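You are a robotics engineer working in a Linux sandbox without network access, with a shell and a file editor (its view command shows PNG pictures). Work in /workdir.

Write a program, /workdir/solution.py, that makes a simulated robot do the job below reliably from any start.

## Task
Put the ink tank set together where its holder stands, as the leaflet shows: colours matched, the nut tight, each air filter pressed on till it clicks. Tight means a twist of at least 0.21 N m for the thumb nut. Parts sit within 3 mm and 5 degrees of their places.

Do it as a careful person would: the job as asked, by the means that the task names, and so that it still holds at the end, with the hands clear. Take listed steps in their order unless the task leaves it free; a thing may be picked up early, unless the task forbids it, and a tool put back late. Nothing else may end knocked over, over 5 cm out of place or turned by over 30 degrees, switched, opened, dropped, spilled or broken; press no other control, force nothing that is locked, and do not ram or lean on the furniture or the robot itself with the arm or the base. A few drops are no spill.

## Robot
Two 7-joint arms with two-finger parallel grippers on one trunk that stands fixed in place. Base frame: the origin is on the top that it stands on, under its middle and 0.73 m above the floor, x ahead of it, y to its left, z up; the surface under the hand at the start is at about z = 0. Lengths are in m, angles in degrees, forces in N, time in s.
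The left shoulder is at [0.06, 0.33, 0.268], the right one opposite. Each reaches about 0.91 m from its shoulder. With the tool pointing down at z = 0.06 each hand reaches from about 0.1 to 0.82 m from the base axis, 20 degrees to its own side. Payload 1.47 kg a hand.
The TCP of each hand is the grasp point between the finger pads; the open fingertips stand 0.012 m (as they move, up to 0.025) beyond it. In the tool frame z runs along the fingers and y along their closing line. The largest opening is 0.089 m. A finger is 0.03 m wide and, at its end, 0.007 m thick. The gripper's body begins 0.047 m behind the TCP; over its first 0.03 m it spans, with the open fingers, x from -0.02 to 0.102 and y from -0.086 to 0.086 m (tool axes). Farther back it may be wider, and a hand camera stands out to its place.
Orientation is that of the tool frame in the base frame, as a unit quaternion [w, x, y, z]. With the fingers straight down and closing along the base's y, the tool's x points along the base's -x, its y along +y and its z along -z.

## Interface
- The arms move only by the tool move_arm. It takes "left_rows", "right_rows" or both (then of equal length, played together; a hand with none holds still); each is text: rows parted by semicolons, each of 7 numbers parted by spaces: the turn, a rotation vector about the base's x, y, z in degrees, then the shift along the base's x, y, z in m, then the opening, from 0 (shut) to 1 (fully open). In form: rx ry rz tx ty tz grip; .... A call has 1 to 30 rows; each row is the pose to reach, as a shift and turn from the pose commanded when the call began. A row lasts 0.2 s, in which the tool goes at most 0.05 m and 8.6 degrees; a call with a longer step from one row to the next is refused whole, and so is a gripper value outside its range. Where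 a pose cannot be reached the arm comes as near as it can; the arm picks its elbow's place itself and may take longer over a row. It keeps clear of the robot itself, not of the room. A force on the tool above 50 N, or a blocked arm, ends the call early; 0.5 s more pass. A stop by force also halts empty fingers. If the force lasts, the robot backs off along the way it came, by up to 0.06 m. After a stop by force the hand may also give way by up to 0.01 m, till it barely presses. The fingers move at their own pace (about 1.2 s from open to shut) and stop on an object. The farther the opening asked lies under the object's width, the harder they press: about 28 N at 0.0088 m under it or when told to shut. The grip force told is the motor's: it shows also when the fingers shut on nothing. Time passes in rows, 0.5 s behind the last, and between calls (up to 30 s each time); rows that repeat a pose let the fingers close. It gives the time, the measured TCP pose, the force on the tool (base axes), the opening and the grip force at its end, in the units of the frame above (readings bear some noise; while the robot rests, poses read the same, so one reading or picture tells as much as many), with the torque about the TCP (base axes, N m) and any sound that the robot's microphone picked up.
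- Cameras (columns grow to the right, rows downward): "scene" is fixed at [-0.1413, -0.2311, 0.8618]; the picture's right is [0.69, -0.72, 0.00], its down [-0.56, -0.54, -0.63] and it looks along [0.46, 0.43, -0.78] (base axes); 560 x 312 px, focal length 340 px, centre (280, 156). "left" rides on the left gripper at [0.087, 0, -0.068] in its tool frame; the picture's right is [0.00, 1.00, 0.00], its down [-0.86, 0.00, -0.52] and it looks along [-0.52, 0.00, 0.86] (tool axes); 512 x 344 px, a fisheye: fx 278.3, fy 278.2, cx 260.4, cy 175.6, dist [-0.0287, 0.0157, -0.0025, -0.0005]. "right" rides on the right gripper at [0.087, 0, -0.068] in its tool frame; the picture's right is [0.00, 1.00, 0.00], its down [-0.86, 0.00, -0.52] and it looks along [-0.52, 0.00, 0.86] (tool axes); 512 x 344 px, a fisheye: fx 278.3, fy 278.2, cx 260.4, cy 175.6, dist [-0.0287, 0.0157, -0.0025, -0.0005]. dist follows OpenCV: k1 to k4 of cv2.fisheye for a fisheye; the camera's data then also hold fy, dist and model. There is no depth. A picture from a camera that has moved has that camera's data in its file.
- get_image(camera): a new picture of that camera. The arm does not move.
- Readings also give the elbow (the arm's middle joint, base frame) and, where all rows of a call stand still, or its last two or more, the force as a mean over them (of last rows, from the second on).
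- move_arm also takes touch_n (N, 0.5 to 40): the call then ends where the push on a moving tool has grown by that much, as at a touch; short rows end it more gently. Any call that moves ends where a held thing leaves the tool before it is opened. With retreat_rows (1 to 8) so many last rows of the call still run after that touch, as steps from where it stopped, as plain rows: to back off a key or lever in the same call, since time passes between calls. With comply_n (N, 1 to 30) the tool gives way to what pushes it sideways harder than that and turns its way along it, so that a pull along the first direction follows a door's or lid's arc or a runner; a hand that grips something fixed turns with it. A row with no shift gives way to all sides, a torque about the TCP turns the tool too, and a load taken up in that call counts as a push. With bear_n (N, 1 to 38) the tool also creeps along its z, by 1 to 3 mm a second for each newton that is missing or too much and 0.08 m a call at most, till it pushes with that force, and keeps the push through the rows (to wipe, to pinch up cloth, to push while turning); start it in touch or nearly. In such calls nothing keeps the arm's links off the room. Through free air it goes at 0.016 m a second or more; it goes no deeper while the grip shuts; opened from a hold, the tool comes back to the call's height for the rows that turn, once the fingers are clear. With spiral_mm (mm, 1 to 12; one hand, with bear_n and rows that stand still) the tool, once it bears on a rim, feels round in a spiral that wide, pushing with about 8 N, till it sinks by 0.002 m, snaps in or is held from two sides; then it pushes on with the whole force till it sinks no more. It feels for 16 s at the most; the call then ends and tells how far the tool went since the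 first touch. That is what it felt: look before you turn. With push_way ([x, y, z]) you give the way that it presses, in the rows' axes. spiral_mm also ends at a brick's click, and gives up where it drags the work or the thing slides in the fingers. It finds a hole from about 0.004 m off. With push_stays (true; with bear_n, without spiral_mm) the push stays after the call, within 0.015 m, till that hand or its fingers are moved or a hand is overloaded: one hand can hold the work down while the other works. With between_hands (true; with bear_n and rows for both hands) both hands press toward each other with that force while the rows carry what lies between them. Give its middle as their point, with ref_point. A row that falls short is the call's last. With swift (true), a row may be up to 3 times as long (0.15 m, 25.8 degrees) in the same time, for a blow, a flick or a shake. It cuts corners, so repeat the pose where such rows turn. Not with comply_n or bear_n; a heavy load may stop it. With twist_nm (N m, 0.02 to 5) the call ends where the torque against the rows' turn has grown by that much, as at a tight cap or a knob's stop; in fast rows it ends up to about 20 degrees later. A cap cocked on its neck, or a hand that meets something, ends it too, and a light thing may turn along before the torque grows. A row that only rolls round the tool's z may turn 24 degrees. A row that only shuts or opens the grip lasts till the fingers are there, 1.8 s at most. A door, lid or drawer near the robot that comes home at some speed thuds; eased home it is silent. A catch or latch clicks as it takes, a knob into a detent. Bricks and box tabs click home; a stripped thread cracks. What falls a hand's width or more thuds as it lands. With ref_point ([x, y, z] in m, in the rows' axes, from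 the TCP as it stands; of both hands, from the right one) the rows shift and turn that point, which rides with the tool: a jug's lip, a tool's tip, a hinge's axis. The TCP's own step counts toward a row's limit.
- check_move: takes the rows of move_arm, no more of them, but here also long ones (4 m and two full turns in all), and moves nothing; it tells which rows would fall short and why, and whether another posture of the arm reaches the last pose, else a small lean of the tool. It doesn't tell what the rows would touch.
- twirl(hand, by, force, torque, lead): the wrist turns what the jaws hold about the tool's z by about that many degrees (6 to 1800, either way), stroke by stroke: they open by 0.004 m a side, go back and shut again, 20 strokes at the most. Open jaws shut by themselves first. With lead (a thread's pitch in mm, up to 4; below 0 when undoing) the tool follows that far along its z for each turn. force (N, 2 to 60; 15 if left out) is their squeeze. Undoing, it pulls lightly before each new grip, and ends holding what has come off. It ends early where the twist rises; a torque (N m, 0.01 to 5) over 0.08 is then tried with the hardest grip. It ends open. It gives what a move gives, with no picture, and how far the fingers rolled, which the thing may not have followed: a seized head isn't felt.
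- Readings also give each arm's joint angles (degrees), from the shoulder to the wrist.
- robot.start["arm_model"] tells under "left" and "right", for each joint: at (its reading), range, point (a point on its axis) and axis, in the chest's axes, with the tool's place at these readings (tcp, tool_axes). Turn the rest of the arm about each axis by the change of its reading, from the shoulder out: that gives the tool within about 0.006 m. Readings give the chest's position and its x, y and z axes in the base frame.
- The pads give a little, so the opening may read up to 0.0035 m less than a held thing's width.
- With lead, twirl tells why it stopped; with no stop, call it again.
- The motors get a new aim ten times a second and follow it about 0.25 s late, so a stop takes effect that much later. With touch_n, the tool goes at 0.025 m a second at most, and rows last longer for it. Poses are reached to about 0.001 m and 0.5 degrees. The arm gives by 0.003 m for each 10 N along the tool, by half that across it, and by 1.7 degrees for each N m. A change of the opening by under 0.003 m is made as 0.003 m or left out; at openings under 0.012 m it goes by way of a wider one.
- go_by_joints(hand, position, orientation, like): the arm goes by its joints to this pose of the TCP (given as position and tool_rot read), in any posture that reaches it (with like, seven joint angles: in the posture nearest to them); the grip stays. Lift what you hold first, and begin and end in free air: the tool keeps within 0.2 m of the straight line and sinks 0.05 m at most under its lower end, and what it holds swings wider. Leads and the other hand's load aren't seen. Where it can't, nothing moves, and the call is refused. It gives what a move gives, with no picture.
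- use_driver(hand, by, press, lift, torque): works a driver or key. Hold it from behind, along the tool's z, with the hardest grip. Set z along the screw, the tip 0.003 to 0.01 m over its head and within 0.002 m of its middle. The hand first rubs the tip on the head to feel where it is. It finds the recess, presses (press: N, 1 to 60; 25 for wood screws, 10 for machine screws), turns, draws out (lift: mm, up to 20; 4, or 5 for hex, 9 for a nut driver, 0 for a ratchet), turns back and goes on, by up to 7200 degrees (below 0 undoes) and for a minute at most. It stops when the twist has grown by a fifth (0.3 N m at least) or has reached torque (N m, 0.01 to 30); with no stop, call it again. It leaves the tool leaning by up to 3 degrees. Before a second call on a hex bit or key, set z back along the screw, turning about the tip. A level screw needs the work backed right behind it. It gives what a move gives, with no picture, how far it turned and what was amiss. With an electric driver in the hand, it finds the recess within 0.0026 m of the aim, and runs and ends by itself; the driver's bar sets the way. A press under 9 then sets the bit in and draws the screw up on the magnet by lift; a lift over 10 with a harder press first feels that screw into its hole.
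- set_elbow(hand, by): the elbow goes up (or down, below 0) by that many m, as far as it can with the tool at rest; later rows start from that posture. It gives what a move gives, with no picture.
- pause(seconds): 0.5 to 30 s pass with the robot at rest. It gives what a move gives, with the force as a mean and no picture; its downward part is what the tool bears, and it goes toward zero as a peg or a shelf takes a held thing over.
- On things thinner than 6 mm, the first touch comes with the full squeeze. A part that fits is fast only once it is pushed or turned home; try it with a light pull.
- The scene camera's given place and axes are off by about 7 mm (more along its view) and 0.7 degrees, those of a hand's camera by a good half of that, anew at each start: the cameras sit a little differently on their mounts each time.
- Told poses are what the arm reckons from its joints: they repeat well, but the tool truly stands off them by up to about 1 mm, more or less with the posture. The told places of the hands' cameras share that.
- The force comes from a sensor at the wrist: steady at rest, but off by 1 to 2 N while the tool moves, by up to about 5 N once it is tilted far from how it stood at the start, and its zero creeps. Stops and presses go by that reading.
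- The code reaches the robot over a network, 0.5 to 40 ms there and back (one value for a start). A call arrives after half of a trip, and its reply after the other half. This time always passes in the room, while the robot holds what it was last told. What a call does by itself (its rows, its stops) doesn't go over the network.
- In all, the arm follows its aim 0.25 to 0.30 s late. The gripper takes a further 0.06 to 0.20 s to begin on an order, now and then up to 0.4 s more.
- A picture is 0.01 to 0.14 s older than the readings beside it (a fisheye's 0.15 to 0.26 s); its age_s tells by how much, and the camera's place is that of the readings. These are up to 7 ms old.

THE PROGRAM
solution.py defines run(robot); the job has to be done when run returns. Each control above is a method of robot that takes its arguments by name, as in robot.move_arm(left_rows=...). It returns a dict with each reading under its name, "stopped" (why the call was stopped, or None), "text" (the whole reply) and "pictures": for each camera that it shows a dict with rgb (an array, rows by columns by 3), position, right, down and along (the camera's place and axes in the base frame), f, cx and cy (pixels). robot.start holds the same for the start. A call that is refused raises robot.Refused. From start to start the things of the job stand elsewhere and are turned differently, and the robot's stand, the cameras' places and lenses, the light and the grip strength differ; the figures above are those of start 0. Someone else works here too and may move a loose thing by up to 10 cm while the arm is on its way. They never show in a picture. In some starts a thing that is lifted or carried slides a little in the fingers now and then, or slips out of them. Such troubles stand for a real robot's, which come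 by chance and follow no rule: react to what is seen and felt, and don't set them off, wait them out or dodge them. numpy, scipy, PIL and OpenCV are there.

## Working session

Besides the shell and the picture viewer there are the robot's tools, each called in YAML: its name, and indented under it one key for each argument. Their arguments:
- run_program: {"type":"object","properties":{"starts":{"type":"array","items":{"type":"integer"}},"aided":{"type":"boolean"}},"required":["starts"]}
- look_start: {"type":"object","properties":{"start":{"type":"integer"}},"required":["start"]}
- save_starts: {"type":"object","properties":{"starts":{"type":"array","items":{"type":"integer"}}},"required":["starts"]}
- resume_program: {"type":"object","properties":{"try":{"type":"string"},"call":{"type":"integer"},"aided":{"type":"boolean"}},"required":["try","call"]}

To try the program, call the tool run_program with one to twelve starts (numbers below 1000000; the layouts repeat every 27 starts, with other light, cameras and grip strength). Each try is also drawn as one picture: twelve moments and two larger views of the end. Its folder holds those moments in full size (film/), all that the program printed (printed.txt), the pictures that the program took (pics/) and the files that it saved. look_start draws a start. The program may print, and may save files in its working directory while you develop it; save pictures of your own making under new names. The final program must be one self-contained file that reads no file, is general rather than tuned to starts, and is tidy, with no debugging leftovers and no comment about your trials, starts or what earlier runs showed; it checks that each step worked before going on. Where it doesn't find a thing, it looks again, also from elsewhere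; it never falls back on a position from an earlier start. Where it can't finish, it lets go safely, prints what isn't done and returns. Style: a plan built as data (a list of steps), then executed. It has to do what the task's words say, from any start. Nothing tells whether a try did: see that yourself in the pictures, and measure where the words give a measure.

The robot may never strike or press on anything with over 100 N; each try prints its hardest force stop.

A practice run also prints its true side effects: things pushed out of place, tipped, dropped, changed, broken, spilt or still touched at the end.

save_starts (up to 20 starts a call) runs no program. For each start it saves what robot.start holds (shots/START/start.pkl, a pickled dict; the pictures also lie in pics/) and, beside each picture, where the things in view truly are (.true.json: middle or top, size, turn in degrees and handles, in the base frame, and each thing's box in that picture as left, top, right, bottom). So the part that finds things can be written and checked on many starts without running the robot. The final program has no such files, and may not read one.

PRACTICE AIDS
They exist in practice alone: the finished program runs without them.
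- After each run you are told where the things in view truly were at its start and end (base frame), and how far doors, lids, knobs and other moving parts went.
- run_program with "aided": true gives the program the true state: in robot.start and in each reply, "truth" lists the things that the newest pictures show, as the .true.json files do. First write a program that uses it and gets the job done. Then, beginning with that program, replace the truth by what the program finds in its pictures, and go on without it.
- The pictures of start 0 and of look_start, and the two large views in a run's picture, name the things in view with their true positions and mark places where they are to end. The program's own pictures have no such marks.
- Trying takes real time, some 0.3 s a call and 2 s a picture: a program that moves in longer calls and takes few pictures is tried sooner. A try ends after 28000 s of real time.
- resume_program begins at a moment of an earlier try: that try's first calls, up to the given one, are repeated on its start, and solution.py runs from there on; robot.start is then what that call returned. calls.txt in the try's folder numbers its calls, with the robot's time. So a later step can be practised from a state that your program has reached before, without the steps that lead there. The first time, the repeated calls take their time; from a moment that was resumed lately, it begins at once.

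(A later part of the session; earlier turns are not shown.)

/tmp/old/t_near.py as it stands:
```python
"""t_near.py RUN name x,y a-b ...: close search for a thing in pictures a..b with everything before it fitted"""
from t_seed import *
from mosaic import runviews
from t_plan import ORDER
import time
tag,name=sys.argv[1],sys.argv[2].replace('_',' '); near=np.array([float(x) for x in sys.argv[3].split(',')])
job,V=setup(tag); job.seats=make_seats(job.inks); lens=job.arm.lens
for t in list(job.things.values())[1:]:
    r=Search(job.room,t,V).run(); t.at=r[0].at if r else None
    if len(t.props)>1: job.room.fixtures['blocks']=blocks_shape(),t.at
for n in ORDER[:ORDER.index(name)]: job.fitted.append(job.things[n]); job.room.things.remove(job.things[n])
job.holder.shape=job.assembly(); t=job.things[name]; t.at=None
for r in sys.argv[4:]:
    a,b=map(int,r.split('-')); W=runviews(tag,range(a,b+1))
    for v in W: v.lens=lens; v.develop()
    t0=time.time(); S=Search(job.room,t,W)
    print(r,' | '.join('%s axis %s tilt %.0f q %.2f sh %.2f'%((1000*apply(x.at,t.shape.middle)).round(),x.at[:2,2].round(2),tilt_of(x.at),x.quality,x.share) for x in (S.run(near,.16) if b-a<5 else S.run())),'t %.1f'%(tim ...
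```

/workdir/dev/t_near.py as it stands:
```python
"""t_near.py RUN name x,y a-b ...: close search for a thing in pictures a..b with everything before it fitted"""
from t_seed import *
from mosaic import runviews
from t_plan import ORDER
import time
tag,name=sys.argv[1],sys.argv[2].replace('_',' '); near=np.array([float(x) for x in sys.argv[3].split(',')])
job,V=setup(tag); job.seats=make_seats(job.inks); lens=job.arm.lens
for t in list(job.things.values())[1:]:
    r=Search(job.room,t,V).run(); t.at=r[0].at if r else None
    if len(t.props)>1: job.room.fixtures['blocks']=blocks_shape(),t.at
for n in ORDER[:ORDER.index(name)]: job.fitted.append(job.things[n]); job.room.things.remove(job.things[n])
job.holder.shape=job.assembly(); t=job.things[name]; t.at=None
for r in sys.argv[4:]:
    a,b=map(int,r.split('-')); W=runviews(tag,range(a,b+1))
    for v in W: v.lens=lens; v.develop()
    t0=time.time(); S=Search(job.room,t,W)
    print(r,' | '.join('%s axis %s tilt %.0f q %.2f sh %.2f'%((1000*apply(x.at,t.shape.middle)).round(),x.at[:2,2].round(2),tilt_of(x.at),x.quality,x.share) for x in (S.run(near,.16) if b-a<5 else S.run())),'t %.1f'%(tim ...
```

View /tmp/a.png

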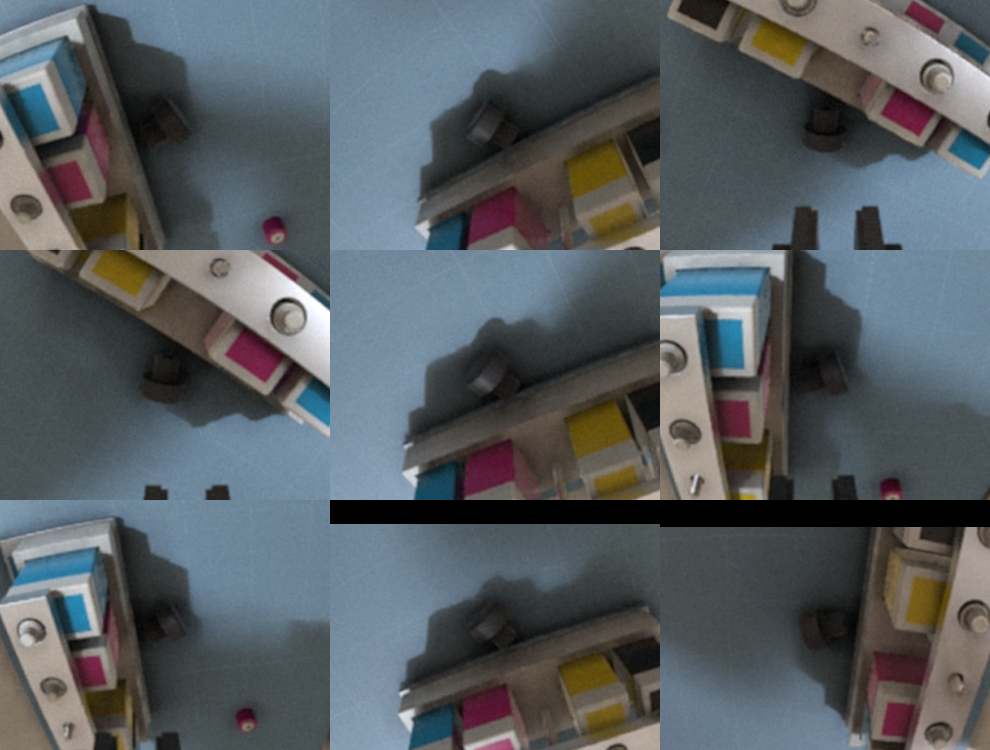

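```bash
cd /workdir/dev; cat p4_vision.py
```

```text
# ---------------------------------------------------------------- pictures

STILL = 1e-6  # the slack of what can't have changed
RISES = {BLACK: (BLACK, 0.5, -1.0), WHITE: (METAL, 0.7, 0.7), HOLLOW: (HOLLOW, 0.0, -1.0)}
SLIDES = [(0.0, [0], [0], [0]),  # the odds of a kind of slide, and its shifts aside, shifts down and swings to try
          (-0.08, [0], [0.002, 0.005, 0.008, 0.011, -0.003], [0]),
          (-0.16, [0], [0, 0.005], [0, -6, 6, -13, 13, -22, 22]),
          (-0.2, [-0.008, -0.004, 0.004, 0.008], [0, 0.005], [0])]


def ramp(x, zero, one):
    return np.clip((x - zero) / (one - zero), 0, 1)


def sample(image, uv, how=cv2.INTER_LINEAR):
    """The image's values between pixels."""
    flat = np.float32(uv).reshape(-1, 2)
    rows = -(-len(flat) // 1024)
    grid = np.resize(flat, (rows, 1024, 2))
    values = cv2.remap(image, grid[..., 0], grid[..., 1], how, borderMode=cv2.BORDER_REPLICATE)
    return values.reshape(rows * 1024, -1)[:len(flat)].reshape(uv.shape[:-1] + image.shape[2:])


class Lens:
    """A hand camera: its fisheye, how it truly sits against the told place, and its white."""

    def __init__(self, picture):
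        self.focal = np.array([picture["f"], picture.get("fy", picture["f"])])
        self.centre = np.array([picture["cx"], picture["cy"]])
        self.size = np.array(picture["rgb"].shape[1::-1])
        self.bend = np.poly1d([*picture["dist"][::-1], 1.0])
        self.error = np.zeros(6)
        self.white = np.percentile(picture["rgb"].reshape(-1, 3), 97, axis=0)
        angles = np.linspace(0, 1.4, 400)
        flat = (np.stack(np.meshgrid(*map(np.arange, self.size)), -1) - self.centre) / self.focal
        angle = np.interp(np.linalg.norm(flat, axis=-1), angles * self.bend(angles ** 2), angles)[..., None]
        self.rays = np.concatenate([unit(flat) * np.sin(angle), np.cos(angle)], -1)

    def project(self, points):
        angle = np.arctan2(np.linalg.norm(points[..., :2], axis=-1), points[..., 2])
        bent = np.where(angle < 1.4, angle * self.bend(angle ** 2), 9.0)
        return self.centre + self.focal * unit(points[..., :2]) * bent[..., None]

    def shows(self, uv, margin=4):
        return ((uv >= margin) & (uv < self.size - 1 - margin)).all(-1)


def balance(lens, views):
    """Take the camera's white from the brightest of the table in its views."""
    u, v = np.meshgrid(np.arange(0, lens.size[0], 3), np.arange(0, lens.size[1] * 5 // 8, 3))
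    pixels = []
    for view in views:
        xy = view.on_level(u, v, 0.0)[..., :2]
        pixels.append(view.raw[v, u][((xy > AREA[0]) & (xy < AREA[1])).all(-1)])
    pixels = np.vstack(pixels).astype(float)
    light = pixels.sum(1)
    usable = pixels.max(1) < 250
    top = pixels[usable & (light >= np.percentile(light[usable], 82))]
    lens.white = np.median(top / top.sum(1, keepdims=True), 0) * np.percentile(light, 92)
    for view in views:
        view.develop()


def told_camera(picture):
    axes = np.array([picture["right"], picture["down"], picture["along"]]).T
    return pose(Rotation.from_matrix(axes).as_matrix(), picture["position"])


class View:
    """A picture with the poses of its camera and of the hand that took it."""

    def __init__(self, picture, lens, tool, opening):
        self.raw, self.lens, self.tool = picture["rgb"], lens, tool
        self.told = told_camera(picture)
        self.riders = [(finger_shape(opening), tool)]  # the fingers, and what they hold
        self.develop()

    @property
    def camera(self):
        return self.told @ nudge(self.lens.error)

    def project(self, points):
        return self.lens.project(apply(inv(self.camera), points))

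    def rays(self, u, v):
        return self.lens.rays[v, u] @ self.camera[:3, :3].T

    def on_level(self, u, v, height):
        """Where pixels' rays meet a level plane."""
        eye, rays = self.camera[:3, 3], self.rays(u, v)
        return eye + rays * ((height - eye[2]) / np.minimum(rays[..., 2:], -1e-3))

    def develop(self):
        """Work out for each paint how much each pixel looks like it."""
        self.rgb = cv2.GaussianBlur(np.float32(self.raw / self.lens.white), (0, 0), 0.7)
        log = np.log(self.rgb + 0.03)
        red, blue = log[..., 0] - log[..., 1], log[..., 2] - log[..., 1]
        self.light = np.log(self.rgb.max(-1) + 0.03)
        mean = self.rgb.mean(-1)
        like = np.zeros((HIDDEN + 1,) + red.shape, np.float32)
        like[CYAN] = ramp(-red, 0.27, 0.55) * ramp(blue, -0.15, 0.0)
        like[MAGENTA] = ramp(red + blue, 0.2, 0.6) * ramp(red, 0.1, 0.25)
        like[YELLOW] = ramp(-blue - 1.5 * np.maximum(red - 0.1, 0), 0.3, 0.6)
        inked = like.max(0)
        dark = (1 - inked) * ramp(mean, 0.21, 0.14)
        like[BOARD] = ramp(-red, 0.05, 0.10) * (1 - inked - dark)
        plain = 1 - inked - dark - like[BOARD]
        glint = ramp(blue - red, -0.10, -0.02) * ramp(mean, 0.68, 0.5)  # shadows are warmer than black plastic
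        like[BLACK] = dark + plain * np.maximum(ramp(mean, 0.42, 0.32), glint)
        like[WHITE] = plain * ramp(mean, 0.28, 0.44) * (1 - 0.5 * glint)
        like[METAL] = plain
        like[HOLLOW] = (1 - inked) * ramp(mean, 0.7, 0.4) * (1 - 0.7 * like[BOARD])
        like[PATCH] = np.maximum(inked, like[BLACK])
        self.like = like

    def rise(self, paint, uv):
        """A value that rises where the picture goes over into that paint."""
        paint, by_look, by_light = RISES.get(paint, (paint, 1.0, 0.0))
        return by_look * sample(self.like[paint], uv) + by_light * sample(self.light, uv)

    def cast(self, rays, others, but=None):
        """The paint that rays from the camera meet on the riders or the (shape, pose) others, and how far away."""
        eye = self.camera[:3, 3]
        paint, depth = np.zeros(len(rays), int), np.full(len(rays), np.inf)
        for shape, at in [rider for rider in self.riders if rider[0] is not but] + list(others):
            to = apply(at, shape.middle) - eye
            near = np.flatnonzero(to @ to - (rays @ to) ** 2 < shape.radius ** 2)
            met, far = shape.cast(apply(inv(at), eye), rays[near] @ at[:3, :3])
            first = far < depth[near]
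            paint[near[first]], depth[near[first]] = met[first], far[first]
        return paint, depth

    def backdrop(self, others, ground=()):
        """For each pixel, the paint that it should show and how far away the others hide what is behind."""
        u, v = np.meshgrid(*(np.arange(0, n, 2) for n in self.lens.size))
        rays = self.rays(u, v).reshape(-1, 3)
        paint, depth = self.cast(rays, others)
        paint[np.isfinite(depth) & (paint == NONE)] = HIDDEN
        for shape, at in ground:
            paint = np.where(paint, paint, shape.cast(apply(inv(at), self.camera[:3, 3]), rays @ at[:3, :3])[0])
        paint = np.uint8(np.where(paint, paint, WHITE))
        return [a.reshape(u.shape).repeat(2, 0).repeat(2, 1) for a in (paint, np.float32(depth))]

    def borders(self, shape, at, others=()):
        """The thing's visible borders between paints: points and directions across, and the two paints."""
        eye = apply(inv(at), self.camera[:3, 3])
        points, tangents = shape.edges(eye)
        across = unit(np.cross(tangents, points - eye))
        far = np.linalg.norm(points - eye, axis=1)
        steps = np.array([-2.0, -0.3, 0.3, 2.0])[:, None, None] * (far / self.lens.focal[0])[:, None]
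        rays = unit(points + steps * across - eye)
        paint, depth = shape.cast(eye, rays)
        cover = self.cast(rays.reshape(-1, 3) @ at[:3, :3].T, others, shape)[1].reshape(depth.shape)
        keep = (paint[0] == paint[1]) & (paint[2] == paint[3]) & (paint[1] != paint[2])
        keep &= (np.abs(depth[1:3].min(0) - far) < 0.004) & (paint != HIDDEN).all(0)
        keep &= (cover > far + 0.002).all(0) & self.lens.shows(self.project(apply(at, points)))
        return points[keep], tangents[keep], across[keep], paint[1][keep], paint[2][keep]

    def match(self, shape, at, reach, others=()):
        """Look for the thing's borders within reach pixels of where they are expected."""
        points, tangents, across, before, after = self.borders(shape, at, others)
        if len(points) < 4:
            return Match(self, np.zeros((0, 3)), np.zeros((0, 2)), np.zeros((0, 2)), np.zeros(0), 0)
        uv, ahead, aside = (self.project(apply(at, points + 1e-4 * d)) for d in (0, tangents, across))
        along = unit(ahead - uv)
        normal = along[:, ::-1] * [1, -1]
        normal *= np.sign(((aside - uv) * normal).sum(1, keepdims=True))
        offsets = np.arange(-reach - 2, reach + 2.1, 0.5)
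        line = uv[:, None] + offsets[:, None] * normal[:, None]
        colour = np.mean([sample(self.rgb, line + d * along[:, None]) for d in (-1, 0, 1)], 0)
        rise = np.zeros(line.shape[:2])
        for paint in set(before) | set(after):
            rise += self.rise(paint, line) * ((after == paint) * 1.0 - (before == paint))[:, None]
        slope = np.linalg.norm(colour[:, 5:-3] - colour[:, 3:-5], axis=-1)
        sure = ramp(rise[:, 8:] - rise[:, :-8], 0.1, 0.6) * ramp(slope, 0.008, 0.04)
        peak = (slope[:, 1:-1] >= slope[:, :-2]) & (slope[:, 1:-1] > slope[:, 2:])
        merit = peak * (sure * slope ** 0.3)[:, 1:-1] / (1 + (offsets[5:-5] / reach) ** 2)
        best, rows = merit.argmax(1) + 1, np.arange(len(uv))
        left, top, right = (slope[rows, best + d] for d in (-1, 0, 1))
        offset = offsets[4 + best] + 0.25 * (left - right) / np.minimum(left - 2 * top + right, -1e-9)
        weight = sure[rows, best] * (merit.max(1) > 0)
        found = weight > 0.1
        target = uv + offset[:, None] * normal
        white_outline = (np.minimum(before, after) == NONE) & (np.maximum(before, after) == WHITE)
        faint = white_outline & (sample(self.like[WHITE], line[:, [0, -1]]).min(1) > 0.5)
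        return Match(self, points[found], target[found], normal[found], weight[found], (found | ~faint).sum())


@dataclass
class Match:
    view: View
    points: np.ndarray
    target: np.ndarray
    normal: np.ndarray
    weight: np.ndarray
    expected: int

    def misses(self, at):
        return ((self.view.project(apply(at, self.points)) - self.target) * self.normal).sum(1)


def solve(misses, start, weight, slack, scale, prior=None):
    """Robust least squares; slack is how far each unknown may be expected to lie from its prior."""
    x = np.array(start, float)
    prior = np.zeros(len(x)) if prior is None else prior
    for _ in range(4):
        r = misses(x)
        jac = np.stack([(misses(x + 1e-6 * e) - r) / 1e-6 for e in np.eye(len(x))], 1)
        w = weight / (1 + (r / scale) ** 2)
        normal = jac.T @ (w[:, None] * jac) + np.diag(1 / np.square(slack))
        x -= np.linalg.solve(normal, jac.T @ (w * r) + (x - prior) / np.square(slack))
    return x


def refine(shape, at, views, slack, others=(), axes=np.eye(3), reaches=(7, 4, 2.5, 2)):
    """Fit a pose to the borders in the views; also tell what share of the borders is where it should be."""
    pivot = pose(axes, apply(at, shape.middle))
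    rest = inv(pivot) @ at
    x = np.zeros(6)
    for reach in reaches:
        matches = [view.match(shape, pivot @ nudge(x) @ rest, reach, others) for view in views]
        weight = np.concatenate([m.weight for m in matches])
        if len(weight) < 8:
            return at, 0.0

        def misses(trial):
            return np.concatenate([m.misses(pivot @ nudge(trial) @ rest) for m in matches])

        x = solve(misses, x, weight, slack, reach / 4)
    return pivot @ nudge(x) @ rest, weight[np.abs(misses(x)) < 1].sum() / sum(m.expected for m in matches)


def calibrate(lens, shape, at, views, others=()):
    """Fit the camera's mounting and the holder's place together to views from all sides."""
    slack = [0.004, 0.004, 0.006, 0.006, 0.006, 0.006, 0.02, 0.02, 0.0003, 0.0005, 0.0005, 0.1]
    x = np.r_[lens.error, np.zeros(6)]
    for reach in (12, 8, 5, 3, 2):
        matches = [view.match(shape, at @ nudge(x[6:]), reach, others) for view in views]
        weight = np.concatenate([m.weight for m in matches])

        def misses(trial):
            lens.error = trial[:6]
            return np.concatenate([m.misses(at @ nudge(trial[6:])) for m in matches])

        x = solve(misses, x, 0.1 * weight, slack, reach / 4)
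    return at @ nudge(x[6:]), weight[np.abs(misses(x)) < 1].sum() / max(1, sum(m.expected for m in matches))


def find_load(view, shape, at):
    """Where a part now is between the pads: likeliest where it was, else slid the way it hangs, else swung."""
    closing = view.tool[:3, 1]
    aside = unit(np.cross(Z, closing))
    pads = pose(np.array([aside, closing, np.cross(aside, closing)]).T, view.tool[:3, 3])
    fingers, view.riders = view.riders, []  # they hide nothing that lies between them
    best, most = at, 0.25
    for odds, asides, downs, swings in SLIDES:
        for x, z, swing in product(asides, downs, swings) if most < 0.8 + odds else ():
            start = pads @ pose(turn(Y, swing), (x, 0, z)) @ inv(pads) @ at
            slack = [0.002 if len(asides) > 1 else 0.0004, 0.0005, 0.002 if len(downs) > 1 else 0.0006,
                     STILL, 0.05 if len(swings) > 1 else STILL, STILL]
            fit, share = refine(shape, start, [view], slack, axes=pads[:3, :3], reaches=(6, 3, 2))
            if share + odds > most:
                best, most = fit, share + odds
    view.riders = fingers
    return best
```

```bash
cd /workdir/dev; cat p5_find.py p7_things.py
```

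```text
# ---------------------------------------------------------------- the room, and finding things in it

AREA = np.array([[0.02, -0.32], [0.62, 0.70]])  # the part of the table that is worked on
TABLE = np.array([[-0.04, -0.39], [0.71, 0.74]])  # and all of it, where a dropped part may roll
SPOTS = np.stack(np.meshgrid(*[np.linspace(-1, 1, 28)] * 2), -1).reshape(-1, 2)
LEVEL = (0.01, 0.01, 0.002, 0.01, 0.01, 0.2)  # slack of a pose that rests flat, and of one that may lean
LEANING = (0.01, 0.01, 0.01, 0.2, 0.2, 0.2)


def lattice(middle, reach, step):
    n = int(reach / step + 0.5)
    return middle + step * np.stack(np.meshgrid(*[np.arange(-n, n + 1)] * 2), -1).reshape(-1, 2)


def raised(xy, z):
    return np.concatenate([xy, np.broadcast_to(z, xy.shape[:-1])[..., None]], -1)


def overlap(points, shape, at):
    """How deep the points reach into a shape (below 0: how far they stay off it)."""
    return -shape.distance(apply(inv(at), points)).min()


def upward(axis):
    """The shortest turn that brings an axis to point up."""
    return turn(np.cross(axis, Z) + 1e-9 * X, math.degrees(math.acos(np.clip(axis @ Z, -1, 1))))


def attitudes(up):
    """All round, the turns that bring an axis to point up."""
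    return np.array([turn(Z, yaw) @ upward(up) for yaw in range(0, 360, 15)])


@dataclass(eq=False)
class Thing:
    name: str
    shape: Shape
    paint: int  # what tells it best from the ground
    ups: tuple = (Z,)  # its axes that may point up at rest
    spins: tuple = (0,)  # the turns about its own z that leave it the same
    holds: tuple = ()
    props: tuple = (0.0,)  # how high over the ground it may rest
    rights: float = 0.0  # the lean from which it safely settles upright
    at: np.ndarray = None
    doubts: int = 0  # how often it has been looked for anew on suspicion

    @property
    def is_round(self):
        return len(self.spins) > 2

    @property
    def plain(self):
        """The rank from which a sighting counts: small black things have many look-alikes, the holder loose parts."""
        return 0.58 if self.is_round and self.paint == BLACK else 0.35 if self.paint == WHITE else 0.45

    @property
    def middle(self):
        return apply(self.at, self.shape.middle)

    def twins(self, at):
        """The poses in which it is the same as in this one; of a round thing's, the first has a level x."""
        level = heading((at[2, 1], -at[2, 0])) if self.is_round and abs(at[2, 2]) < 0.99 else 0
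        return np.array([at @ pose(turn(Z, level + spin)) for spin in self.spins])

    def rested(self, rot, xy, level):
        """Its pose when turned so, with its middle over xy and its lowest point on that level."""
        lowest = min(solid.lowest(rot[2]) for solid in self.shape.bulk)
        return pose(rot, (*(xy - rot[:2] @ self.shape.middle), level - lowest))


class Room:
    """What is known to be where. Fixtures are (shape, pose) pairs."""

    def __init__(self, shoulders, things):
        foot = Shape([rod(0, 0, 0.13, (0, 0.04), HIDDEN), rod(0, 0, 0.098, (0, 0.17), HIDDEN)])
        zone = Shape([rod(0, 0, wide, (0, top), HIDDEN) for wide, top in ((0.152, 0.06), (0.144, 0.12), (0.13, 0.17))])
        clamp = Shape([rod(0, 0, 0.102, (0, 0.09), HIDDEN),
                       box((-0.12, 0.071), around(0, 0.058), (0.085, 0.108), HIDDEN)])
        pole = Shape([rod(0, 0, 0.045, (0, 0.8), HIDDEN)])
        self.mast = [(clamp, np.eye(4)), (pole, pose(turn(Y, -14), (-0.007, 0, 0.1)))]
        self.robot = [(foot, shift(*shoulder[:2])) for shoulder in shoulders] + self.mast
        self.barred = [(zone, shift(*shoulder[:2])) for shoulder in shoulders]  # where the robot lets no hand go
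        self.ground = [(Shape([box((-1, 1), (-1, 1), (-0.1, 0), WHITE)]), np.eye(4))]  # what fingertips have to shun
        self.board = None
        self.fixtures = {}
        self.things = things  # the holder, and the parts that stand loose

    def obstacles(self, *but):
        return [*self.fixtures.values(), *((t.shape, t.at) for t in self.things if t.at is not None and t not in but)]

    def others(self, *but):
        return self.robot + self.obstacles(*but)

    def inside_board(self, xy):
        """How far points lie inside the board's edge."""
        shape, at = self.board
        return (shape.high[:2] - np.abs(apply(inv(at), raised(np.asarray(xy), 0.0))[..., :2])).min(-1)

    def level(self, xy, thing):
        """The height of what the thing would rest on at these points: the table, the board or the holder."""
        level, holder = BOARD_TOP * (self.inside_board(xy) > 0), self.things[0]
        if thing is not holder and holder.at is not None:
            local = apply(inv(holder.at), raised(np.asarray(xy), 0.0))[..., :2]
            for solid in holder.shape.bulk:
                over = (np.abs(local - solid.middle[:2]) < solid.half[:2]).all(-1) & (not solid.round)
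                level = np.maximum(level, over * (holder.at[2, 3] + solid.high[2]))
        return level

    def find_board(self, views):
        """Find the blue board, and with it the leaflet and the wall behind it."""
        step = 0.002
        grid = np.stack(np.meshgrid(*[np.arange(a - 0.05, b + 0.05, step) for a, b in AREA.T]), -1)
        points = raised(grid.reshape(-1, 2), BOARD_TOP)
        blue, seen = np.zeros((2, len(points)))
        for view in views:
            uv = view.project(points)
            shown = view.lens.shows(uv) & (sample(view.backdrop(self.robot)[0], uv, cv2.INTER_NEAREST) != HIDDEN)
            weight = shown / np.linalg.norm(points - view.camera[:3, 3], axis=1) ** 3
            blue += weight * sample(view.like[BOARD], uv)
            seen += weight
        mask = np.uint8(blue > 0.5 * seen).reshape(grid.shape[:2])
        mask = cv2.morphologyEx(mask, cv2.MORPH_OPEN, np.ones((9, 9)))
        count, labels, stats, _ = cv2.connectedComponentsWithStats(mask)
        if count < 2:
            return False
        outline = cv2.boxPoints(cv2.minAreaRect(np.float32(grid[labels == 1 + stats[1:, 4].argmax()])))
        sides = sorted([outline[1] - outline[0], outline[2] - outline[1]], key=np.linalg.norm)
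        middle = outline.mean(0)
        at = pose(turn(Z, heading(sides[0] * np.sign(sides[0] @ middle))), (*middle, 0))
        half = np.linalg.norm(sides, axis=1) / 2
        local = apply(inv(at), points)[:, :2]
        edges = np.zeros((2, 2))
        for k, end in np.ndindex(2, 2):
            out = (2 * end - 1) * local[:, k] - half[k]
            strip = (np.abs(out) < 0.02) & (np.abs(local[:, 1 - k]) < half[1 - k] - 0.02) & (seen > 0)
            rings = np.int32((out[strip] + 0.02) / step)
            share = np.bincount(rings, blue[strip] / seen[strip], 20) / np.maximum(np.bincount(rings, None, 20), 1)
            edges[k, end] = (2 * end - 1) * (half[k] - 0.02 + step * ramp(share / share.max(), 0.3, 0.7).sum())
        at = at @ shift(*edges.mean(1))
        xs, ys = edges - edges.mean(1, keepdims=True)
        self.board = Shape([box(xs, ys, (-0.01, BOARD_TOP - FILM), HOLLOW),
                            box(xs, ys, around(BOARD_TOP, FILM), BOARD)]), at
        self.ground[1:] = [(Shape([box(xs + [-0.002, 0.002], ys + [-0.002, 0.002], (-0.1, BOARD_TOP), BOARD)]), at)]
        leaflet = Shape([box((0, 0.04), around(0, 0.54), (-0.04, 0.34), HIDDEN),
                         box(around(0, FILM), around(0, 0.54), (0, 0.02), WHITE)])
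        self.fixtures["leaflet"] = leaflet, at @ pose(turn(Y, 35), (xs[1] + 0.012, 0, 0))
        self.fixtures["wall"] = Shape([box((0, 0.1), around(0, 2.0), (0, 1.0), HIDDEN)]), at @ shift(xs[1] + 0.21)
        return True

    def place(self, thing, at):
        """Note where a thing has been seen; the leaflet can only be behind it."""
        thing.at = at
        shape, leaning = self.fixtures["leaflet"]
        self.fixtures["leaflet"] = shape, leaning @ shift(max(0.0, overlap(thing.shape.outline(at), shape, leaning)))

    def odds(self, thing, at):
        """How far a part's pose is to be believed, by the room that is left for it; loose things may have moved."""
        holder, leaflet = self.things[0], self.fixtures["leaflet"]
        if thing is holder:
            return 1.0
        points, xy = thing.shape.outline(at), apply(at, thing.shape.middle)[:2]
        fast = [*self.robot, self.ground[0], self.board]
        fast += [(solid, holder.at) for solid in holder.shape.bulk[1:] if not solid.round]
        loose = [one for one in self.obstacles(thing, holder) if one is not leaflet]
        if (math.dist(xy, np.clip(xy, *TABLE)) > 0.005 or overlap(points, *leaflet) > 0.009
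                or any(overlap(points, *one) > 0.005 for one in fast)):
            return 0.0
        return 0.7 if any(overlap(points, *one) > 0.004 for one in loose) else 1.0


class Search:
    """Looks for one thing in some views, by laying its painted shape over what the known things leave unexplained."""

    def __init__(self, room, thing, views):
        self.room, self.thing, self.views, self.shape = room, thing, views, thing.shape
        self.size = np.median(self.shape.high - self.shape.low)
        self.step = self.size / 7
        self.others = room.others(thing)
        self.paints = sorted({s.paint for s in self.shape.solids} - {NONE, HIDDEN})
        self.backdrops = {view: view.backdrop(self.others, [room.board]) for view in views}

    def evidence(self, view, uv, far, paints):
        """At pixels: whether a thing that far away would show, how well the backdrop fits, and how well each paint."""
        paint, depth = self.backdrops[view]
        u, v = np.moveaxis(np.int32(np.clip(uv + 0.5, 0, view.lens.size - 1)), -1, 0)
        behind = paint[v, u]
        shown = view.lens.shows(uv) & (behind != HIDDEN) & (depth[v, u] > far)
        return shown, shown * view.like[behind, v, u], [shown * view.like[p, v, u] for p in paints]

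    def seeds(self, near, reach, count):
        """The likeliest places within reach of near, or anywhere."""
        grid = np.stack(np.meshgrid(*[np.arange(a, b, self.step) for a, b in TABLE.T]), -1)
        votes = np.zeros(grid.shape[:2], np.float32)
        points = raised(grid, self.room.level(grid, self.thing) + self.thing.props[0] + min(0.45 * self.size, 0.025))
        for view in self.views:
            far = np.linalg.norm(points - view.camera[:3, 3], axis=-1)
            _, explained, (fit,) = self.evidence(view, view.project(points), far, [self.thing.paint])
            votes += np.maximum(fit - explained, 0.25 * (fit - explained))
        votes = cv2.GaussianBlur(votes, (0, 0), 0.3 * self.shape.radius / self.step)
        peaks = (votes == cv2.dilate(votes, np.ones((7, 7)))) & (votes > 0.02)
        if near is not None:
            peaks &= np.linalg.norm(grid - near[:2], axis=-1) < reach
        return grid[peaks][np.argsort(-votes[peaks])[:count]]

    def rate(self, rots, middles):
        """For each turn at each place: the evidence for it, and how much of its telling paint does and should show."""
        score, most = np.zeros((2, len(rots), len(middles)))
        told = score.copy()
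        centre = middles.mean(0)
        for view in self.views:
            eye, spot = view.camera[:3, 3], view.project(centre)
            if not view.lens.shows(spot, -25):
                continue
            way, far = unit(centre - eye), np.linalg.norm(centre - eye)
            across = unit(np.cross(way, view.camera[:3, 1]))
            screen = centre + self.shape.radius * 1.05 * SPOTS @ np.array([across, np.cross(way, across)])
            uv = view.project(screen) + (view.project(middles) - spot)[:, None]
            shown, explained, fits = self.evidence(view, uv, far, self.paints)
            if shown.any():
                origins = self.shape.middle + (eye - centre) @ rots
                painted = self.shape.cast(np.float32(origins[:, None]), np.float32(unit(screen - eye) @ rots))[0]
                for paint, fit in zip(self.paints, fits):
                    cover = np.float32(painted == paint) / far
                    score += cover @ (fit - explained).T
                    if paint == self.thing.paint:
                        told += cover @ fit.T
                        most += cover @ np.float32(shown).T
        return score, told, most

    def best_near(self, rots, middle, reach, step):
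        middles = raised(lattice(middle[:2], reach, step), middle[2])
        score = self.rate(rots, middles)[0]
        i, j = np.unravel_index(score.argmax(), score.shape)
        return score[i, j], rots[i], middles[j]

    def judge(self, at):
        """The evidence for a pose, and the share of its telling paint that is there (None where it wouldn't show)."""
        score, told, most = (v.item() for v in self.rate(at[None, :3, :3], apply(at, [self.shape.middle])))
        return score, (told / most if most > 30 else None)

    def fit(self, start, slack):
        at, share = refine(self.shape, start, self.views, slack, self.others)
        score, quality = self.judge(at)
        share *= self.room.odds(self.thing, at)
        return Sighting(at, score * (0.5 + share), quality or 0.0, share)

    def fit_flat(self, rot, xy, level):
        """Fit it as resting on a level; a pose that comes out nearly so is laid quite flat."""
        thing, shape = self.thing, self.shape
        rots = np.array([turn(Z, yaw) @ rot for yaw in (0, -3, 3, -6, 6, -10, 10)])
        middle = apply(thing.rested(rot, xy, level), shape.middle)
        _, rot, middle = self.best_near(rots, middle, 1.4 * self.step, self.step / 3)
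        seen = self.fit(thing.rested(rot, middle[:2], level), LEVEL)
        yaw = Rotation.from_matrix(seen.at[:3, :3] @ rot.T).as_rotvec(degrees=True)[2]
        flat = thing.rested(turn(Z, yaw) @ rot, apply(seen.at, shape.middle)[:2], level)
        if np.less(gap(flat, seen.at), (0.003, 5)).all():
            seen.at = flat
        return seen

    def rough(self, xy):
        """For each way of resting near a place: the evidence, the best turn and place, and the height of its prop."""
        found = []
        for up, prop in product(self.thing.ups, self.thing.props):
            rots = attitudes(up)[:1 if self.thing.is_round and abs(up[2]) > 0.9 else None]
            middle = apply(self.thing.rested(rots[0], xy, self.room.level(xy, self.thing) + prop), self.shape.middle)
            for half in np.array_split(rots, 2) if len(self.thing.spins) == 1 else [rots]:
                found.append((*self.best_near(half, middle, 5 * self.step, self.step), prop))
        return sorted(found, key=lambda f: -f[0])

    def lean(self, seen):
        """Tilt a sighting for as long as that fits the views clearly better: the thing may lean on something."""
        for _ in range(3):
            pivot = shift(*apply(seen.at, self.shape.middle))
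            tilts = [pivot @ pose(turn(turn(Z, side) @ X, 16)) @ inv(pivot) for side in range(0, 360, 60)]
            best = max((self.fit(tilt @ seen.at, LEANING) for tilt in tilts), key=lambda s: s.merit)
            if best.merit < 1.05 * seen.merit or best.share < seen.share + 0.05:
                break
            seen = best
        return seen

    def exact(self, rough):
        """The best sighting that comes of the rough ones at a place."""
        sightings = []
        for score, rot, middle, prop in rough[:5]:
            if score > (0.7 if any(s.rank > 0.6 for s in sightings) else 0.4) * rough[0][0]:
                levels = set(self.room.level(lattice(middle[:2], 0.02, 0.02), self.thing))
                sightings += [self.fit_flat(rot, middle[:2], level + prop) for level in levels]
        best, *rest = sorted(sightings, key=lambda s: -s.merit)
        rivals = [s for s in rest if s.merit > 0.75 * best.merit and s.at[2, :3] @ best.at[2, :3] < 0.7]
        return best if best.share > 0.65 else max(map(self.lean, [best, *rivals[:1]]), key=lambda s: s.merit)

    def run(self, near=None, reach=0.0, least=0.15):
        """The sightings of the thing, the most convincing first."""
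        sightings, bar = [], 0.0
        for xy in self.seeds(near, reach, 14 if near is None else 8):
            rough = self.rough(xy)
            bar = max(bar, 0.2 * rough[0][0])
            if rough[0][0] > bar:
                sightings.append(self.exact(rough))
                if sightings[-1].rank > self.thing.plain + 0.25:
                    break
        return sorted((s for s in sightings if s.rank >= least), key=lambda s: -s.rank)


@dataclass
class Sighting:
    at: np.ndarray
    merit: float
    quality: float  # the share of its telling paint that is there
    share: float  # the share of its borders that is there

    @property
    def rank(self):
        return self.share * ramp(self.quality, 0.1, 0.4)


# ---------------------------------------------------------------- the things of the job

def skew_holds(shape):
    """Holds at a slant to a round part's axis, and end to end: they get it out of corners where it lies."""
    holds = []
    for slant in 22, 45, 68, 90:
        closing = turn(Y, -slant) @ X
        low, high = (side * min(solid.lowest(side * closing) for solid in shape.bulk) for side in (1, -1))
        holds.append(Hold(closing, high - low, (low + high) / 2 / closing[2], firmness=-4.0))
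    return holds


def make_things():
    """The holder and its parts by name, in the order in which they are best told from each other."""
    nut_ups, filter_ups = (Z, Y, -Z, turn(X, -61) @ Z), (Z, Y, turn(X, -151) @ Z)
    all_round = tuple(range(0, 360, 15))
    tank_holds = (Hold(X, 0.05, 0.058, True), Hold(X, 0.05, 0.04), Hold(X, 0.05, 0.07),
                  Hold(Y, 0.034, 0.04), Hold(Y, 0.034, 0.058), Hold(Y, 0.034, 0.07),
                  Hold(X, 0.05, 0.018, firmness=-2.0), Hold(Y, 0.034, 0.018, firmness=-2.0))
    bar_holds = (Hold(X, 0.028, 0.003, True), Hold(X, 0.028, 0.008, True),
                 *(Hold(X, 0.028, 0.008, firmness=-80 * offset, offset=offset) for offset in (0.025, 0.05)))
    nut_holds = (Hold(X, 0.03, 0.021, True), Hold(X, 0.03, 0.018), *skew_holds(nut_shape()))
    filter_holds = (Hold(X, 0.021, 0.009, True), Hold(X, 0.021, 0.013), *skew_holds(filter_shape(PATCH)))
    things = [Thing("holder", holder_shape(), WHITE),
              Thing("clamp bar", bar_shape(), METAL, (Z,), (0, 180), bar_holds, (BLOCK_HEIGHT, 0.0)),
              *(Thing(f"{name} tank", tank_shape(ink), ink, (Z, X, -X, Y, -Y), (0,), tank_holds)
                for name, ink in INKS.items()),
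              Thing("thumb nut", nut_shape(), BLACK, nut_ups, all_round, nut_holds),
              *(Thing(f"{name} filter", filter_shape(ink), ink, filter_ups, all_round, filter_holds, rights=20.0)
                for name, ink in INKS.items())]
    return {thing.name: thing for thing in things}
```

```bash
cd /workdir/dev; cat t_false.py; cat t_seed.py; cat p9_job.py | sed -n 1,230p
```

```text
"""t_false.py RUN...: the best false sightings (the true part is known), in the survey and in close views"""
from t_seed import *
from mosaic import runviews
import time
for tag in sys.argv[1:]:
    s=int(tag.split('start')[1]); T=truth(s); job,V=setup(tag); lens=job.arm.lens; out=[]; t0=time.time()
    for t in list(job.things.values())[1:]:
        r=Search(job.room,t,V).run(); t.at=r[0].at if r else None
        if len(t.props)>1: job.room.fixtures['blocks']=blocks_shape(),t.at
        c=compare(t,T)
        if c[0] in 'Bm' or r[0].rank<t.plain+.1: out.append('%s %s %s'%(t.name,c,r and 'sh %.2f'%r[0].share))
    t1=time.time()-t0
    for n in 'thumb nut','black filter','black tank','clamp bar':
        t=replace(job.things[n],at=None); o=[]
        for W in V[:10],V[10:13]:
            r=Search(job.room,t,W).run(); o.append('%.2f%s'%(r[0].rank,' '+str((apply(r[0].at,t.shape.middle)*1000).round()) if r[0].rank>.4 else '') if r else '-')
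        out.append(n[-6:]+' '+' '.join(o))
    print(tag,'t %.0f'%t1,' | '.join(out),flush=True)
"""t_seed.py RUN...: survey replay; rank of the true seed and result per thing"""
import sys
from devlib import *
from replay import loadcalls
from tr import calls
def surveyviews(tag,n=14):
    V=[]; last=None; start=None
    for name,kw,o in calls(tag):
        if name=='start': start=o; p=dict(o['pictures']['left']); p['rgb']=cv2.imdecode(p['rgb'],1); lens=Lens(p)
        if name=='get_image':
            p=dict(o['pictures']['left']); p['rgb']=cv2.imdecode(p['rgb'],1)
            V.append(View(p,lens,toolof(last,'left'),last['left_opening']))
            if len(V)==n: break
        elif isinstance(o,dict): last=o
    for p in start['pictures'].values(): p['rgb']=cv2.imdecode(p['rgb'],1)
    return start,lens,V
class R:
    class Refused(Exception): pass
def setup(tag):
    start,lens,V=surveyviews(tag); r=R(); r.start=start
    job=Job(r); job.arm=job.arms[0]; job.arm.lens=lens
    balance(lens,V[:10]); job.room.find_board(V[:10])
    job.holder.at=Search(job.room,job.holder,V[:10]).run()[0].at
    for v in V[10:]: v.develop()
    job.calibrate(V[10:]); job.inks=job.read_patches(V[10:]); job.holder.shape=job.assembly(); job.room.find_board(V)
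    return job,V
if __name__=='__main__':
  for tag in sys.argv[1:]:
    s=int(tag.split('start')[1]); T=truth(s); job,V=setup(tag); out=[]
    for t in list(job.things.values())[1:]:
        S=Search(job.room,t,V); tr=T.get(tname(t.name))
        sd=S.seeds(None,0,30)
        rank=-1
        if tr:
            d=np.linalg.norm(sd-tr['centre'][:2],axis=1); rank=int(np.flatnonzero(d<t.shape.radius*.8)[0]) if (d<t.shape.radius*.8).any() else 99
        r=S.run(); t.at=r[0].at if r else None
        if len(t.props)>1 and r and t.at[2,3]>0.015: job.room.fixtures['blocks']=blocks_shape(),t.at
        c=compare(t,T)
        if rank>0 or c[0] in 'Bm' or r[0].rank<t.plain+.1: out.append('%s rank %d %s %s'%(t.name,rank,c,r and 'sh %.2f q %.2f'%(r[0].share,r[0].quality)))
    print(tag,'|'.join(out),flush=True)


# ---------------------------------------------------------------- the job

SWEEP = [((0.16, 0.55), 0), ((0.40, 0.50), 0), ((0.27, 0.56), -90), ((0.28, 0.30), -90), ((0.15, 0.15), 0),
         ((0.40, 0.17), 0), ((0.28, 0.05), 90), ((0.28, -0.18), 90), ((0.39, -0.12), 0), ((0.15, -0.12), 0)]
RESTING = (0.01, 0.01, STILL, STILL, STILL, 0.2)  # slack of a pose that can only have been pushed along
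STANDING = (0.002, 0.002, 0.0003, 0.001, 0.001, 0.003)  # and of the holder's from one view to the next
SEATED = (0.0005, 0.0005, 0.0005, 0.003, 0.003, 0.003)  # and of a part in its seat
TRIES = 10


@dataclass
class Seat:
    """A part's place in the holder's frame, with two heights over it."""
    at: np.ndarray
    rim: float  # where the part first meets what it goes into or onto
    rest: float = 0.0  # where it comes to rest till it is turned or pressed home


def make_seats(inks):
    lid = POCKET_FLOOR + LID_TOP
    seats = {"clamp bar": Seat(shift(z=lid), STUD_TOP - lid),
             "thumb nut": Seat(shift(z=lid + BAR_THICK), 0.011, 0.0056)}
    for name, ink in INKS.items():
        y = POCKETS[inks.index(ink)]
        seats[f"{name} tank"] = Seat(shift(SPIGOT, y, POCKET_FLOOR), HOLDER_TOP - POCKET_FLOOR)
        seats[f"{name} filter"] = Seat(shift(0, y, POCKET_FLOOR + NIPPLE_TOP - 0.0087), 0.0068, 0.0013)
    return seats


def levelled(at, about=(0, 0, 0)):
    """The same pose without its tilt; the point about stays where it is."""
    rot = turn(Z, heading(at[:3, 0]))
    return pose(rot, apply(at, about) - rot @ about)


class Job:
    """The steps that a plan is made of. Each raises Trouble unless it has seen or felt that it worked."""

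    def __init__(self, robot):
        self.things = make_things()
        self.holder = self.things["holder"]
        self.room = Room([Chain(robot.start, hand).shoulder for hand in ("left", "right")], list(self.things.values()))
        self.arms = [Arm(robot, hand, self.room) for hand in ("left", "right")]
        self.bodies = [arm.body for arm in self.arms]
        self.arm = None  # the one at work
        self.inks = self.seats = None
        self.fitted, self.clicked, self.astray = [], [], []
        self.sweeps = 0
        self.troubled = False

    # ---- looking

    def employ(self, arm):
        """Put this arm to work, with the other one parked out of its way."""
        if arm is not self.arm:
            idle = self.arms[arm is self.arms[0]]
            idle.body.neighbour = arm.body.balls(arm.joints)
            idle.travel(idle.body.parking)
            for one, other in permutations(self.arms):
                one.body.neighbour = other.body.balls(other.body.chain.inverse(other.body.parking)[0])
            self.arm = arm
        if self.seats and not arm.calibrated:
            views = self.circle(self.holder.middle, 4)
            balance(arm.lens, views)
            self.calibrate(views)

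    def sweep(self):
        """Views of the whole area, from other sides each time."""
        self.sweeps += 1
        turned, slant = (0, 150, -70)[self.sweeps % 3 - 1], 20 if self.sweeps < 4 else 35
        return sum((self.arm.look_at(np.r_[xy, 0.02], side + turned, slant, 0.36) for xy, side in SWEEP), [])

    def circle(self, target, count, distance=0.25):
        """Close views of a place from all round."""
        outward = heading(target - self.arm.body.chain.shoulder)
        sides = outward + (np.arange(count) - (count - 1) / 2) * 360 / count
        if self.arm.joints[6] > 0:
            sides = sides[::-1]
        views = sum((self.arm.look_at(target, side, 32, distance) for side in sides), [])
        if not views:
            raise Trouble("there is no way to get a close look")
        return views

    def calibrate(self, views):
        """Find how the hand's camera truly sits, and with it where and which way round the holder stands."""
        lens, holder, fits = self.arm.lens, self.holder, []
        for offset in product((0, -0.008, 0.008), repeat=2):
            lens.error = error = np.r_[offset, np.zeros(4)]
            for sighting, flip in product(Search(self.room, holder, views).run(holder.middle, 0.15)[:1], (0, 180)):
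                start = levelled(sighting.at) @ shift(SPIGOT) @ pose(turn(Z, flip)) @ shift(-SPIGOT)
                start[2, 3], lens.error = BOARD_TOP, error
                fits.append((*calibrate(lens, holder.shape, start, views, self.room.others(holder)), lens.error))
            if any(share > 0.72 for _, share, _ in fits):
                break
        if not any(share > 0.52 for _, share, _ in fits):
            lens.error = np.zeros(6)
            raise Trouble("the holder doesn't look as it should")
        at, _, lens.error = max(fits, key=lambda fit: fit[1])
        holder.at, self.arm.calibrated = levelled(at), True

    def read_patches(self, views):
        """The inks that the holder's patches ask for, pocket by pocket."""
        votes = np.zeros((len(POCKETS), BLACK + 1))
        for view, (k, y) in product(views, enumerate(POCKETS)):
            points = apply(self.holder.at, [(x, y + d, z) for x, z in ((-0.033, POCKET_FLOOR), (-0.023, 0.022))
                                            for d in (-0.007, 0, 0.007)])
            uv = view.project(points)
            shown = view.lens.shows(uv) & (view.cast(unit(points - view.camera[:3, 3]), self.room.others())[0] == PATCH)
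            votes[k] += [sample(like, uv) @ shown for like in view.like[:BLACK + 1]]
        inks = max(permutations(INKS.values()), key=lambda order: votes[range(len(order)), order].sum())
        if (votes.argmax(1) == inks).sum() < 3:
            raise Trouble("the holder's patches can't be read")
        return inks

    def assembly(self, *but):
        """The holder's shape with the parts that are in it."""
        parts = [solid.shifted(self.seats[part.name].at[:3, 3])
                 for part in self.fitted if part not in but for solid in part.shape.solids]
        return Shape(holder_shape(self.inks).solids + parts, 0.005)

    def confirm(self, thing, guess, strictness=1.0):
        """Look for a thing closely round where it is guessed to be."""
        least = strictness * thing.plain
        for _ in range(2):
            middle = apply(guess, thing.shape.middle)
            search = Search(self.room, thing, self.circle(middle, 3, 0.23 + 0.6 * thing.shape.radius))
            sightings = search.run(middle, 0.16)[:1]
            if not any(sighting.rank > least for sighting in sightings):
                sightings.append(search.fit(guess, LEANING))
            best = max(sightings, key=lambda sighting: sighting.rank)
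            if np.linalg.norm(apply(best.at, thing.shape.middle) - middle) < 0.04:
                if best.rank > least:
                    self.room.place(thing, best.at)
                return best.rank > least
            guess = best.at
        return False

    def locate(self, thing, sweeps=3):
        """Make sure where a thing is: first where it was, then wherever new sweeps suggest."""
        if thing.at is not None and self.confirm(thing, thing.at):
            return True
        for strictness in (1.0, 0.85, 0.7)[:sweeps]:
            sightings = Search(self.room, thing, self.sweep()).run()
            if any(self.confirm(thing, sighting.at, strictness) for sighting in sightings[:3]):
                return True
        if thing is not self.holder:
            thing.at = None
        return False

    def watch(self, view, near, *but):
        """Make sure that the loose things round a place still are where they were."""
        moved = []
        for thing in self.room.things:
            if thing not in but and thing.at is not None and np.linalg.norm(thing.middle[:2] - near[:2]) < 0.22:
                match = view.match(thing.shape, thing.at, 3, self.room.others(thing))
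                if match.expected > 20 and match.weight.sum() < 0.25 * match.expected and thing.doubts < 2:
                    thing.doubts += 1
                    moved.append(thing)
        if moved:
            raise Trouble(f"the {moved[0].name} is no longer where it was", *moved)

    def follow_holder(self, seat):
        """Look at the holder from where the hand is, which also shows how a part sits in the fingers."""
        holder, view = self.holder, self.arm.look()
        at, share = refine(holder.shape, holder.at, [view], STANDING, self.room.others(holder), reaches=(5, 3, 2, 2))
        if share < 0.4:
            raise Trouble("the holder is no longer where it was", holder)
        holder.at = levelled(at, seat.at[:3, 3])
        return view

    def seat_of(self, part):
        return self.holder.at @ self.seats[part.name].at

    def sits(self, thing):
        """Whether a part has been found at its seat."""
        seat = self.seats[thing.name]
        off = inv(self.seat_of(thing)) @ thing.at
        turned = 0 if thing.is_round else min(gap(off, pose(turn(Z, spin)))[1] for spin in thing.spins)
        return (math.hypot(*apply(off, thing.shape.middle)[:2] - thing.shape.middle[:2]) < 0.003
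                and -0.004 < off[2, 3] < seat.rest + 0.004 and max(turned, tilt_of(off) / (1 + thing.is_round)) < 5)

    def seen_height(self, part, views, *heights):
        """At which of these heights over its seat the views show a part, or None."""
        others = [(self.assembly(part), self.holder.at), *self.room.others(self.holder, part)]
        at = self.seat_of(part)
        share, height = max((refine(part.shape, shift(z=height) @ at, views, SEATED, others, reaches=(3, 2))[1], height)
                            for height in set(heights))
        return height if share > (0.12 if part.paint == METAL else 0.3) else None

    # ---- handling

    def take(self, thing, move):
        arm = self.arm
        arm.travel(move.take)
        arm.set_grip(move.width + 2 * GAP)
        view, take = arm.look(), move.take
        self.watch(view, thing.middle, thing)
        for closer in True, False:
            at, share = refine(thing.shape, thing.at, [view], RESTING, self.room.others(thing))
            if share < 0.35 - 0.12 * thing.doubts or math.dist(apply(at, thing.shape.middle), thing.middle) > 0.006:
                thing.doubts += 1
                raise Trouble(f"the {thing.name} is no longer where it was", thing)
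            take, thing.at = at @ inv(thing.at) @ take, at
            if not closer or gap(arm.tool, take)[0] < 0.11:
                break
            arm.go(backed(take, 0.07))
            view = arm.look()
        arm.go(backed(take, gap(arm.tool, take)[0] - 0.005))
        if arm.creep(take) > 0.003:
            raise arm.give_up(f"the hand met something on its way to the {thing.name}", thing)
        if arm.stopped:
            arm.step(0.001 * Z)
        short = apply(inv(arm.tool), take[:3, 3]) * (1, 0, 1)
        arm.take_up(thing, shift(*short) @ move.held, move.width)
        arm.rise()

    def put_down(self, *ups):
        """Put the part in the hand down on a free spot, with the first of these axes up that can be."""
        arm, thing = self.arm, self.arm.load
        arm.look()
        place = choose_place(self.bodies, arm.body, thing, arm.held, arm.width, ups, self.seat_of(thing))
        if place is None:
            raise Trouble(f"there is no place for the {thing.name}")
        arm.travel(place @ inv(arm.held))
        self.watch(arm.look(), place[:3, 3])
        tool = place @ inv(arm.held)
        if arm.creep(backed(tool, 0.012)) > 0.003 or arm.creep(shift(z=0.008) @ tool) > 0.003:
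            raise arm.give_up(f"something is in the way of the {thing.name}")
```

```bash
cd /workdir/dev; export OMP_NUM_THREADS=1; python3 t_near.py 023_start118 thumb_nut 0.33,0.188 165-167 178-180 181-183 184-186 197-199
```

```text
165-167 [323. 189.  19.] axis [ 0. -0.] tilt 180 q 1.00 sh 0.24 | [318. 183.  33.] axis [-0.27  0.05] tilt 16 q 0.95 sh 0.23 t 3.9
178-180 [320. 190.  23.] axis [-0.05 -0.23] tilt 166 q 1.00 sh 0.19 t 2.3
181-183 [321. 191.  23.] axis [-0. -0.] tilt 180 q 1.00 sh 0.21 t 4.3
184-186 [328. 188.  24.] axis [0.91 0.42] tilt 90 q 0.99 sh 0.30 t 2.3
197-199 [328. 188.  25.] axis [0.92 0.39] tilt 95 q 1.00 sh 0.29 | [315. 214.  26.] axis [ 0.07 -0.74] tilt 48 q 0.86 sh 0.15 t 5.3
```

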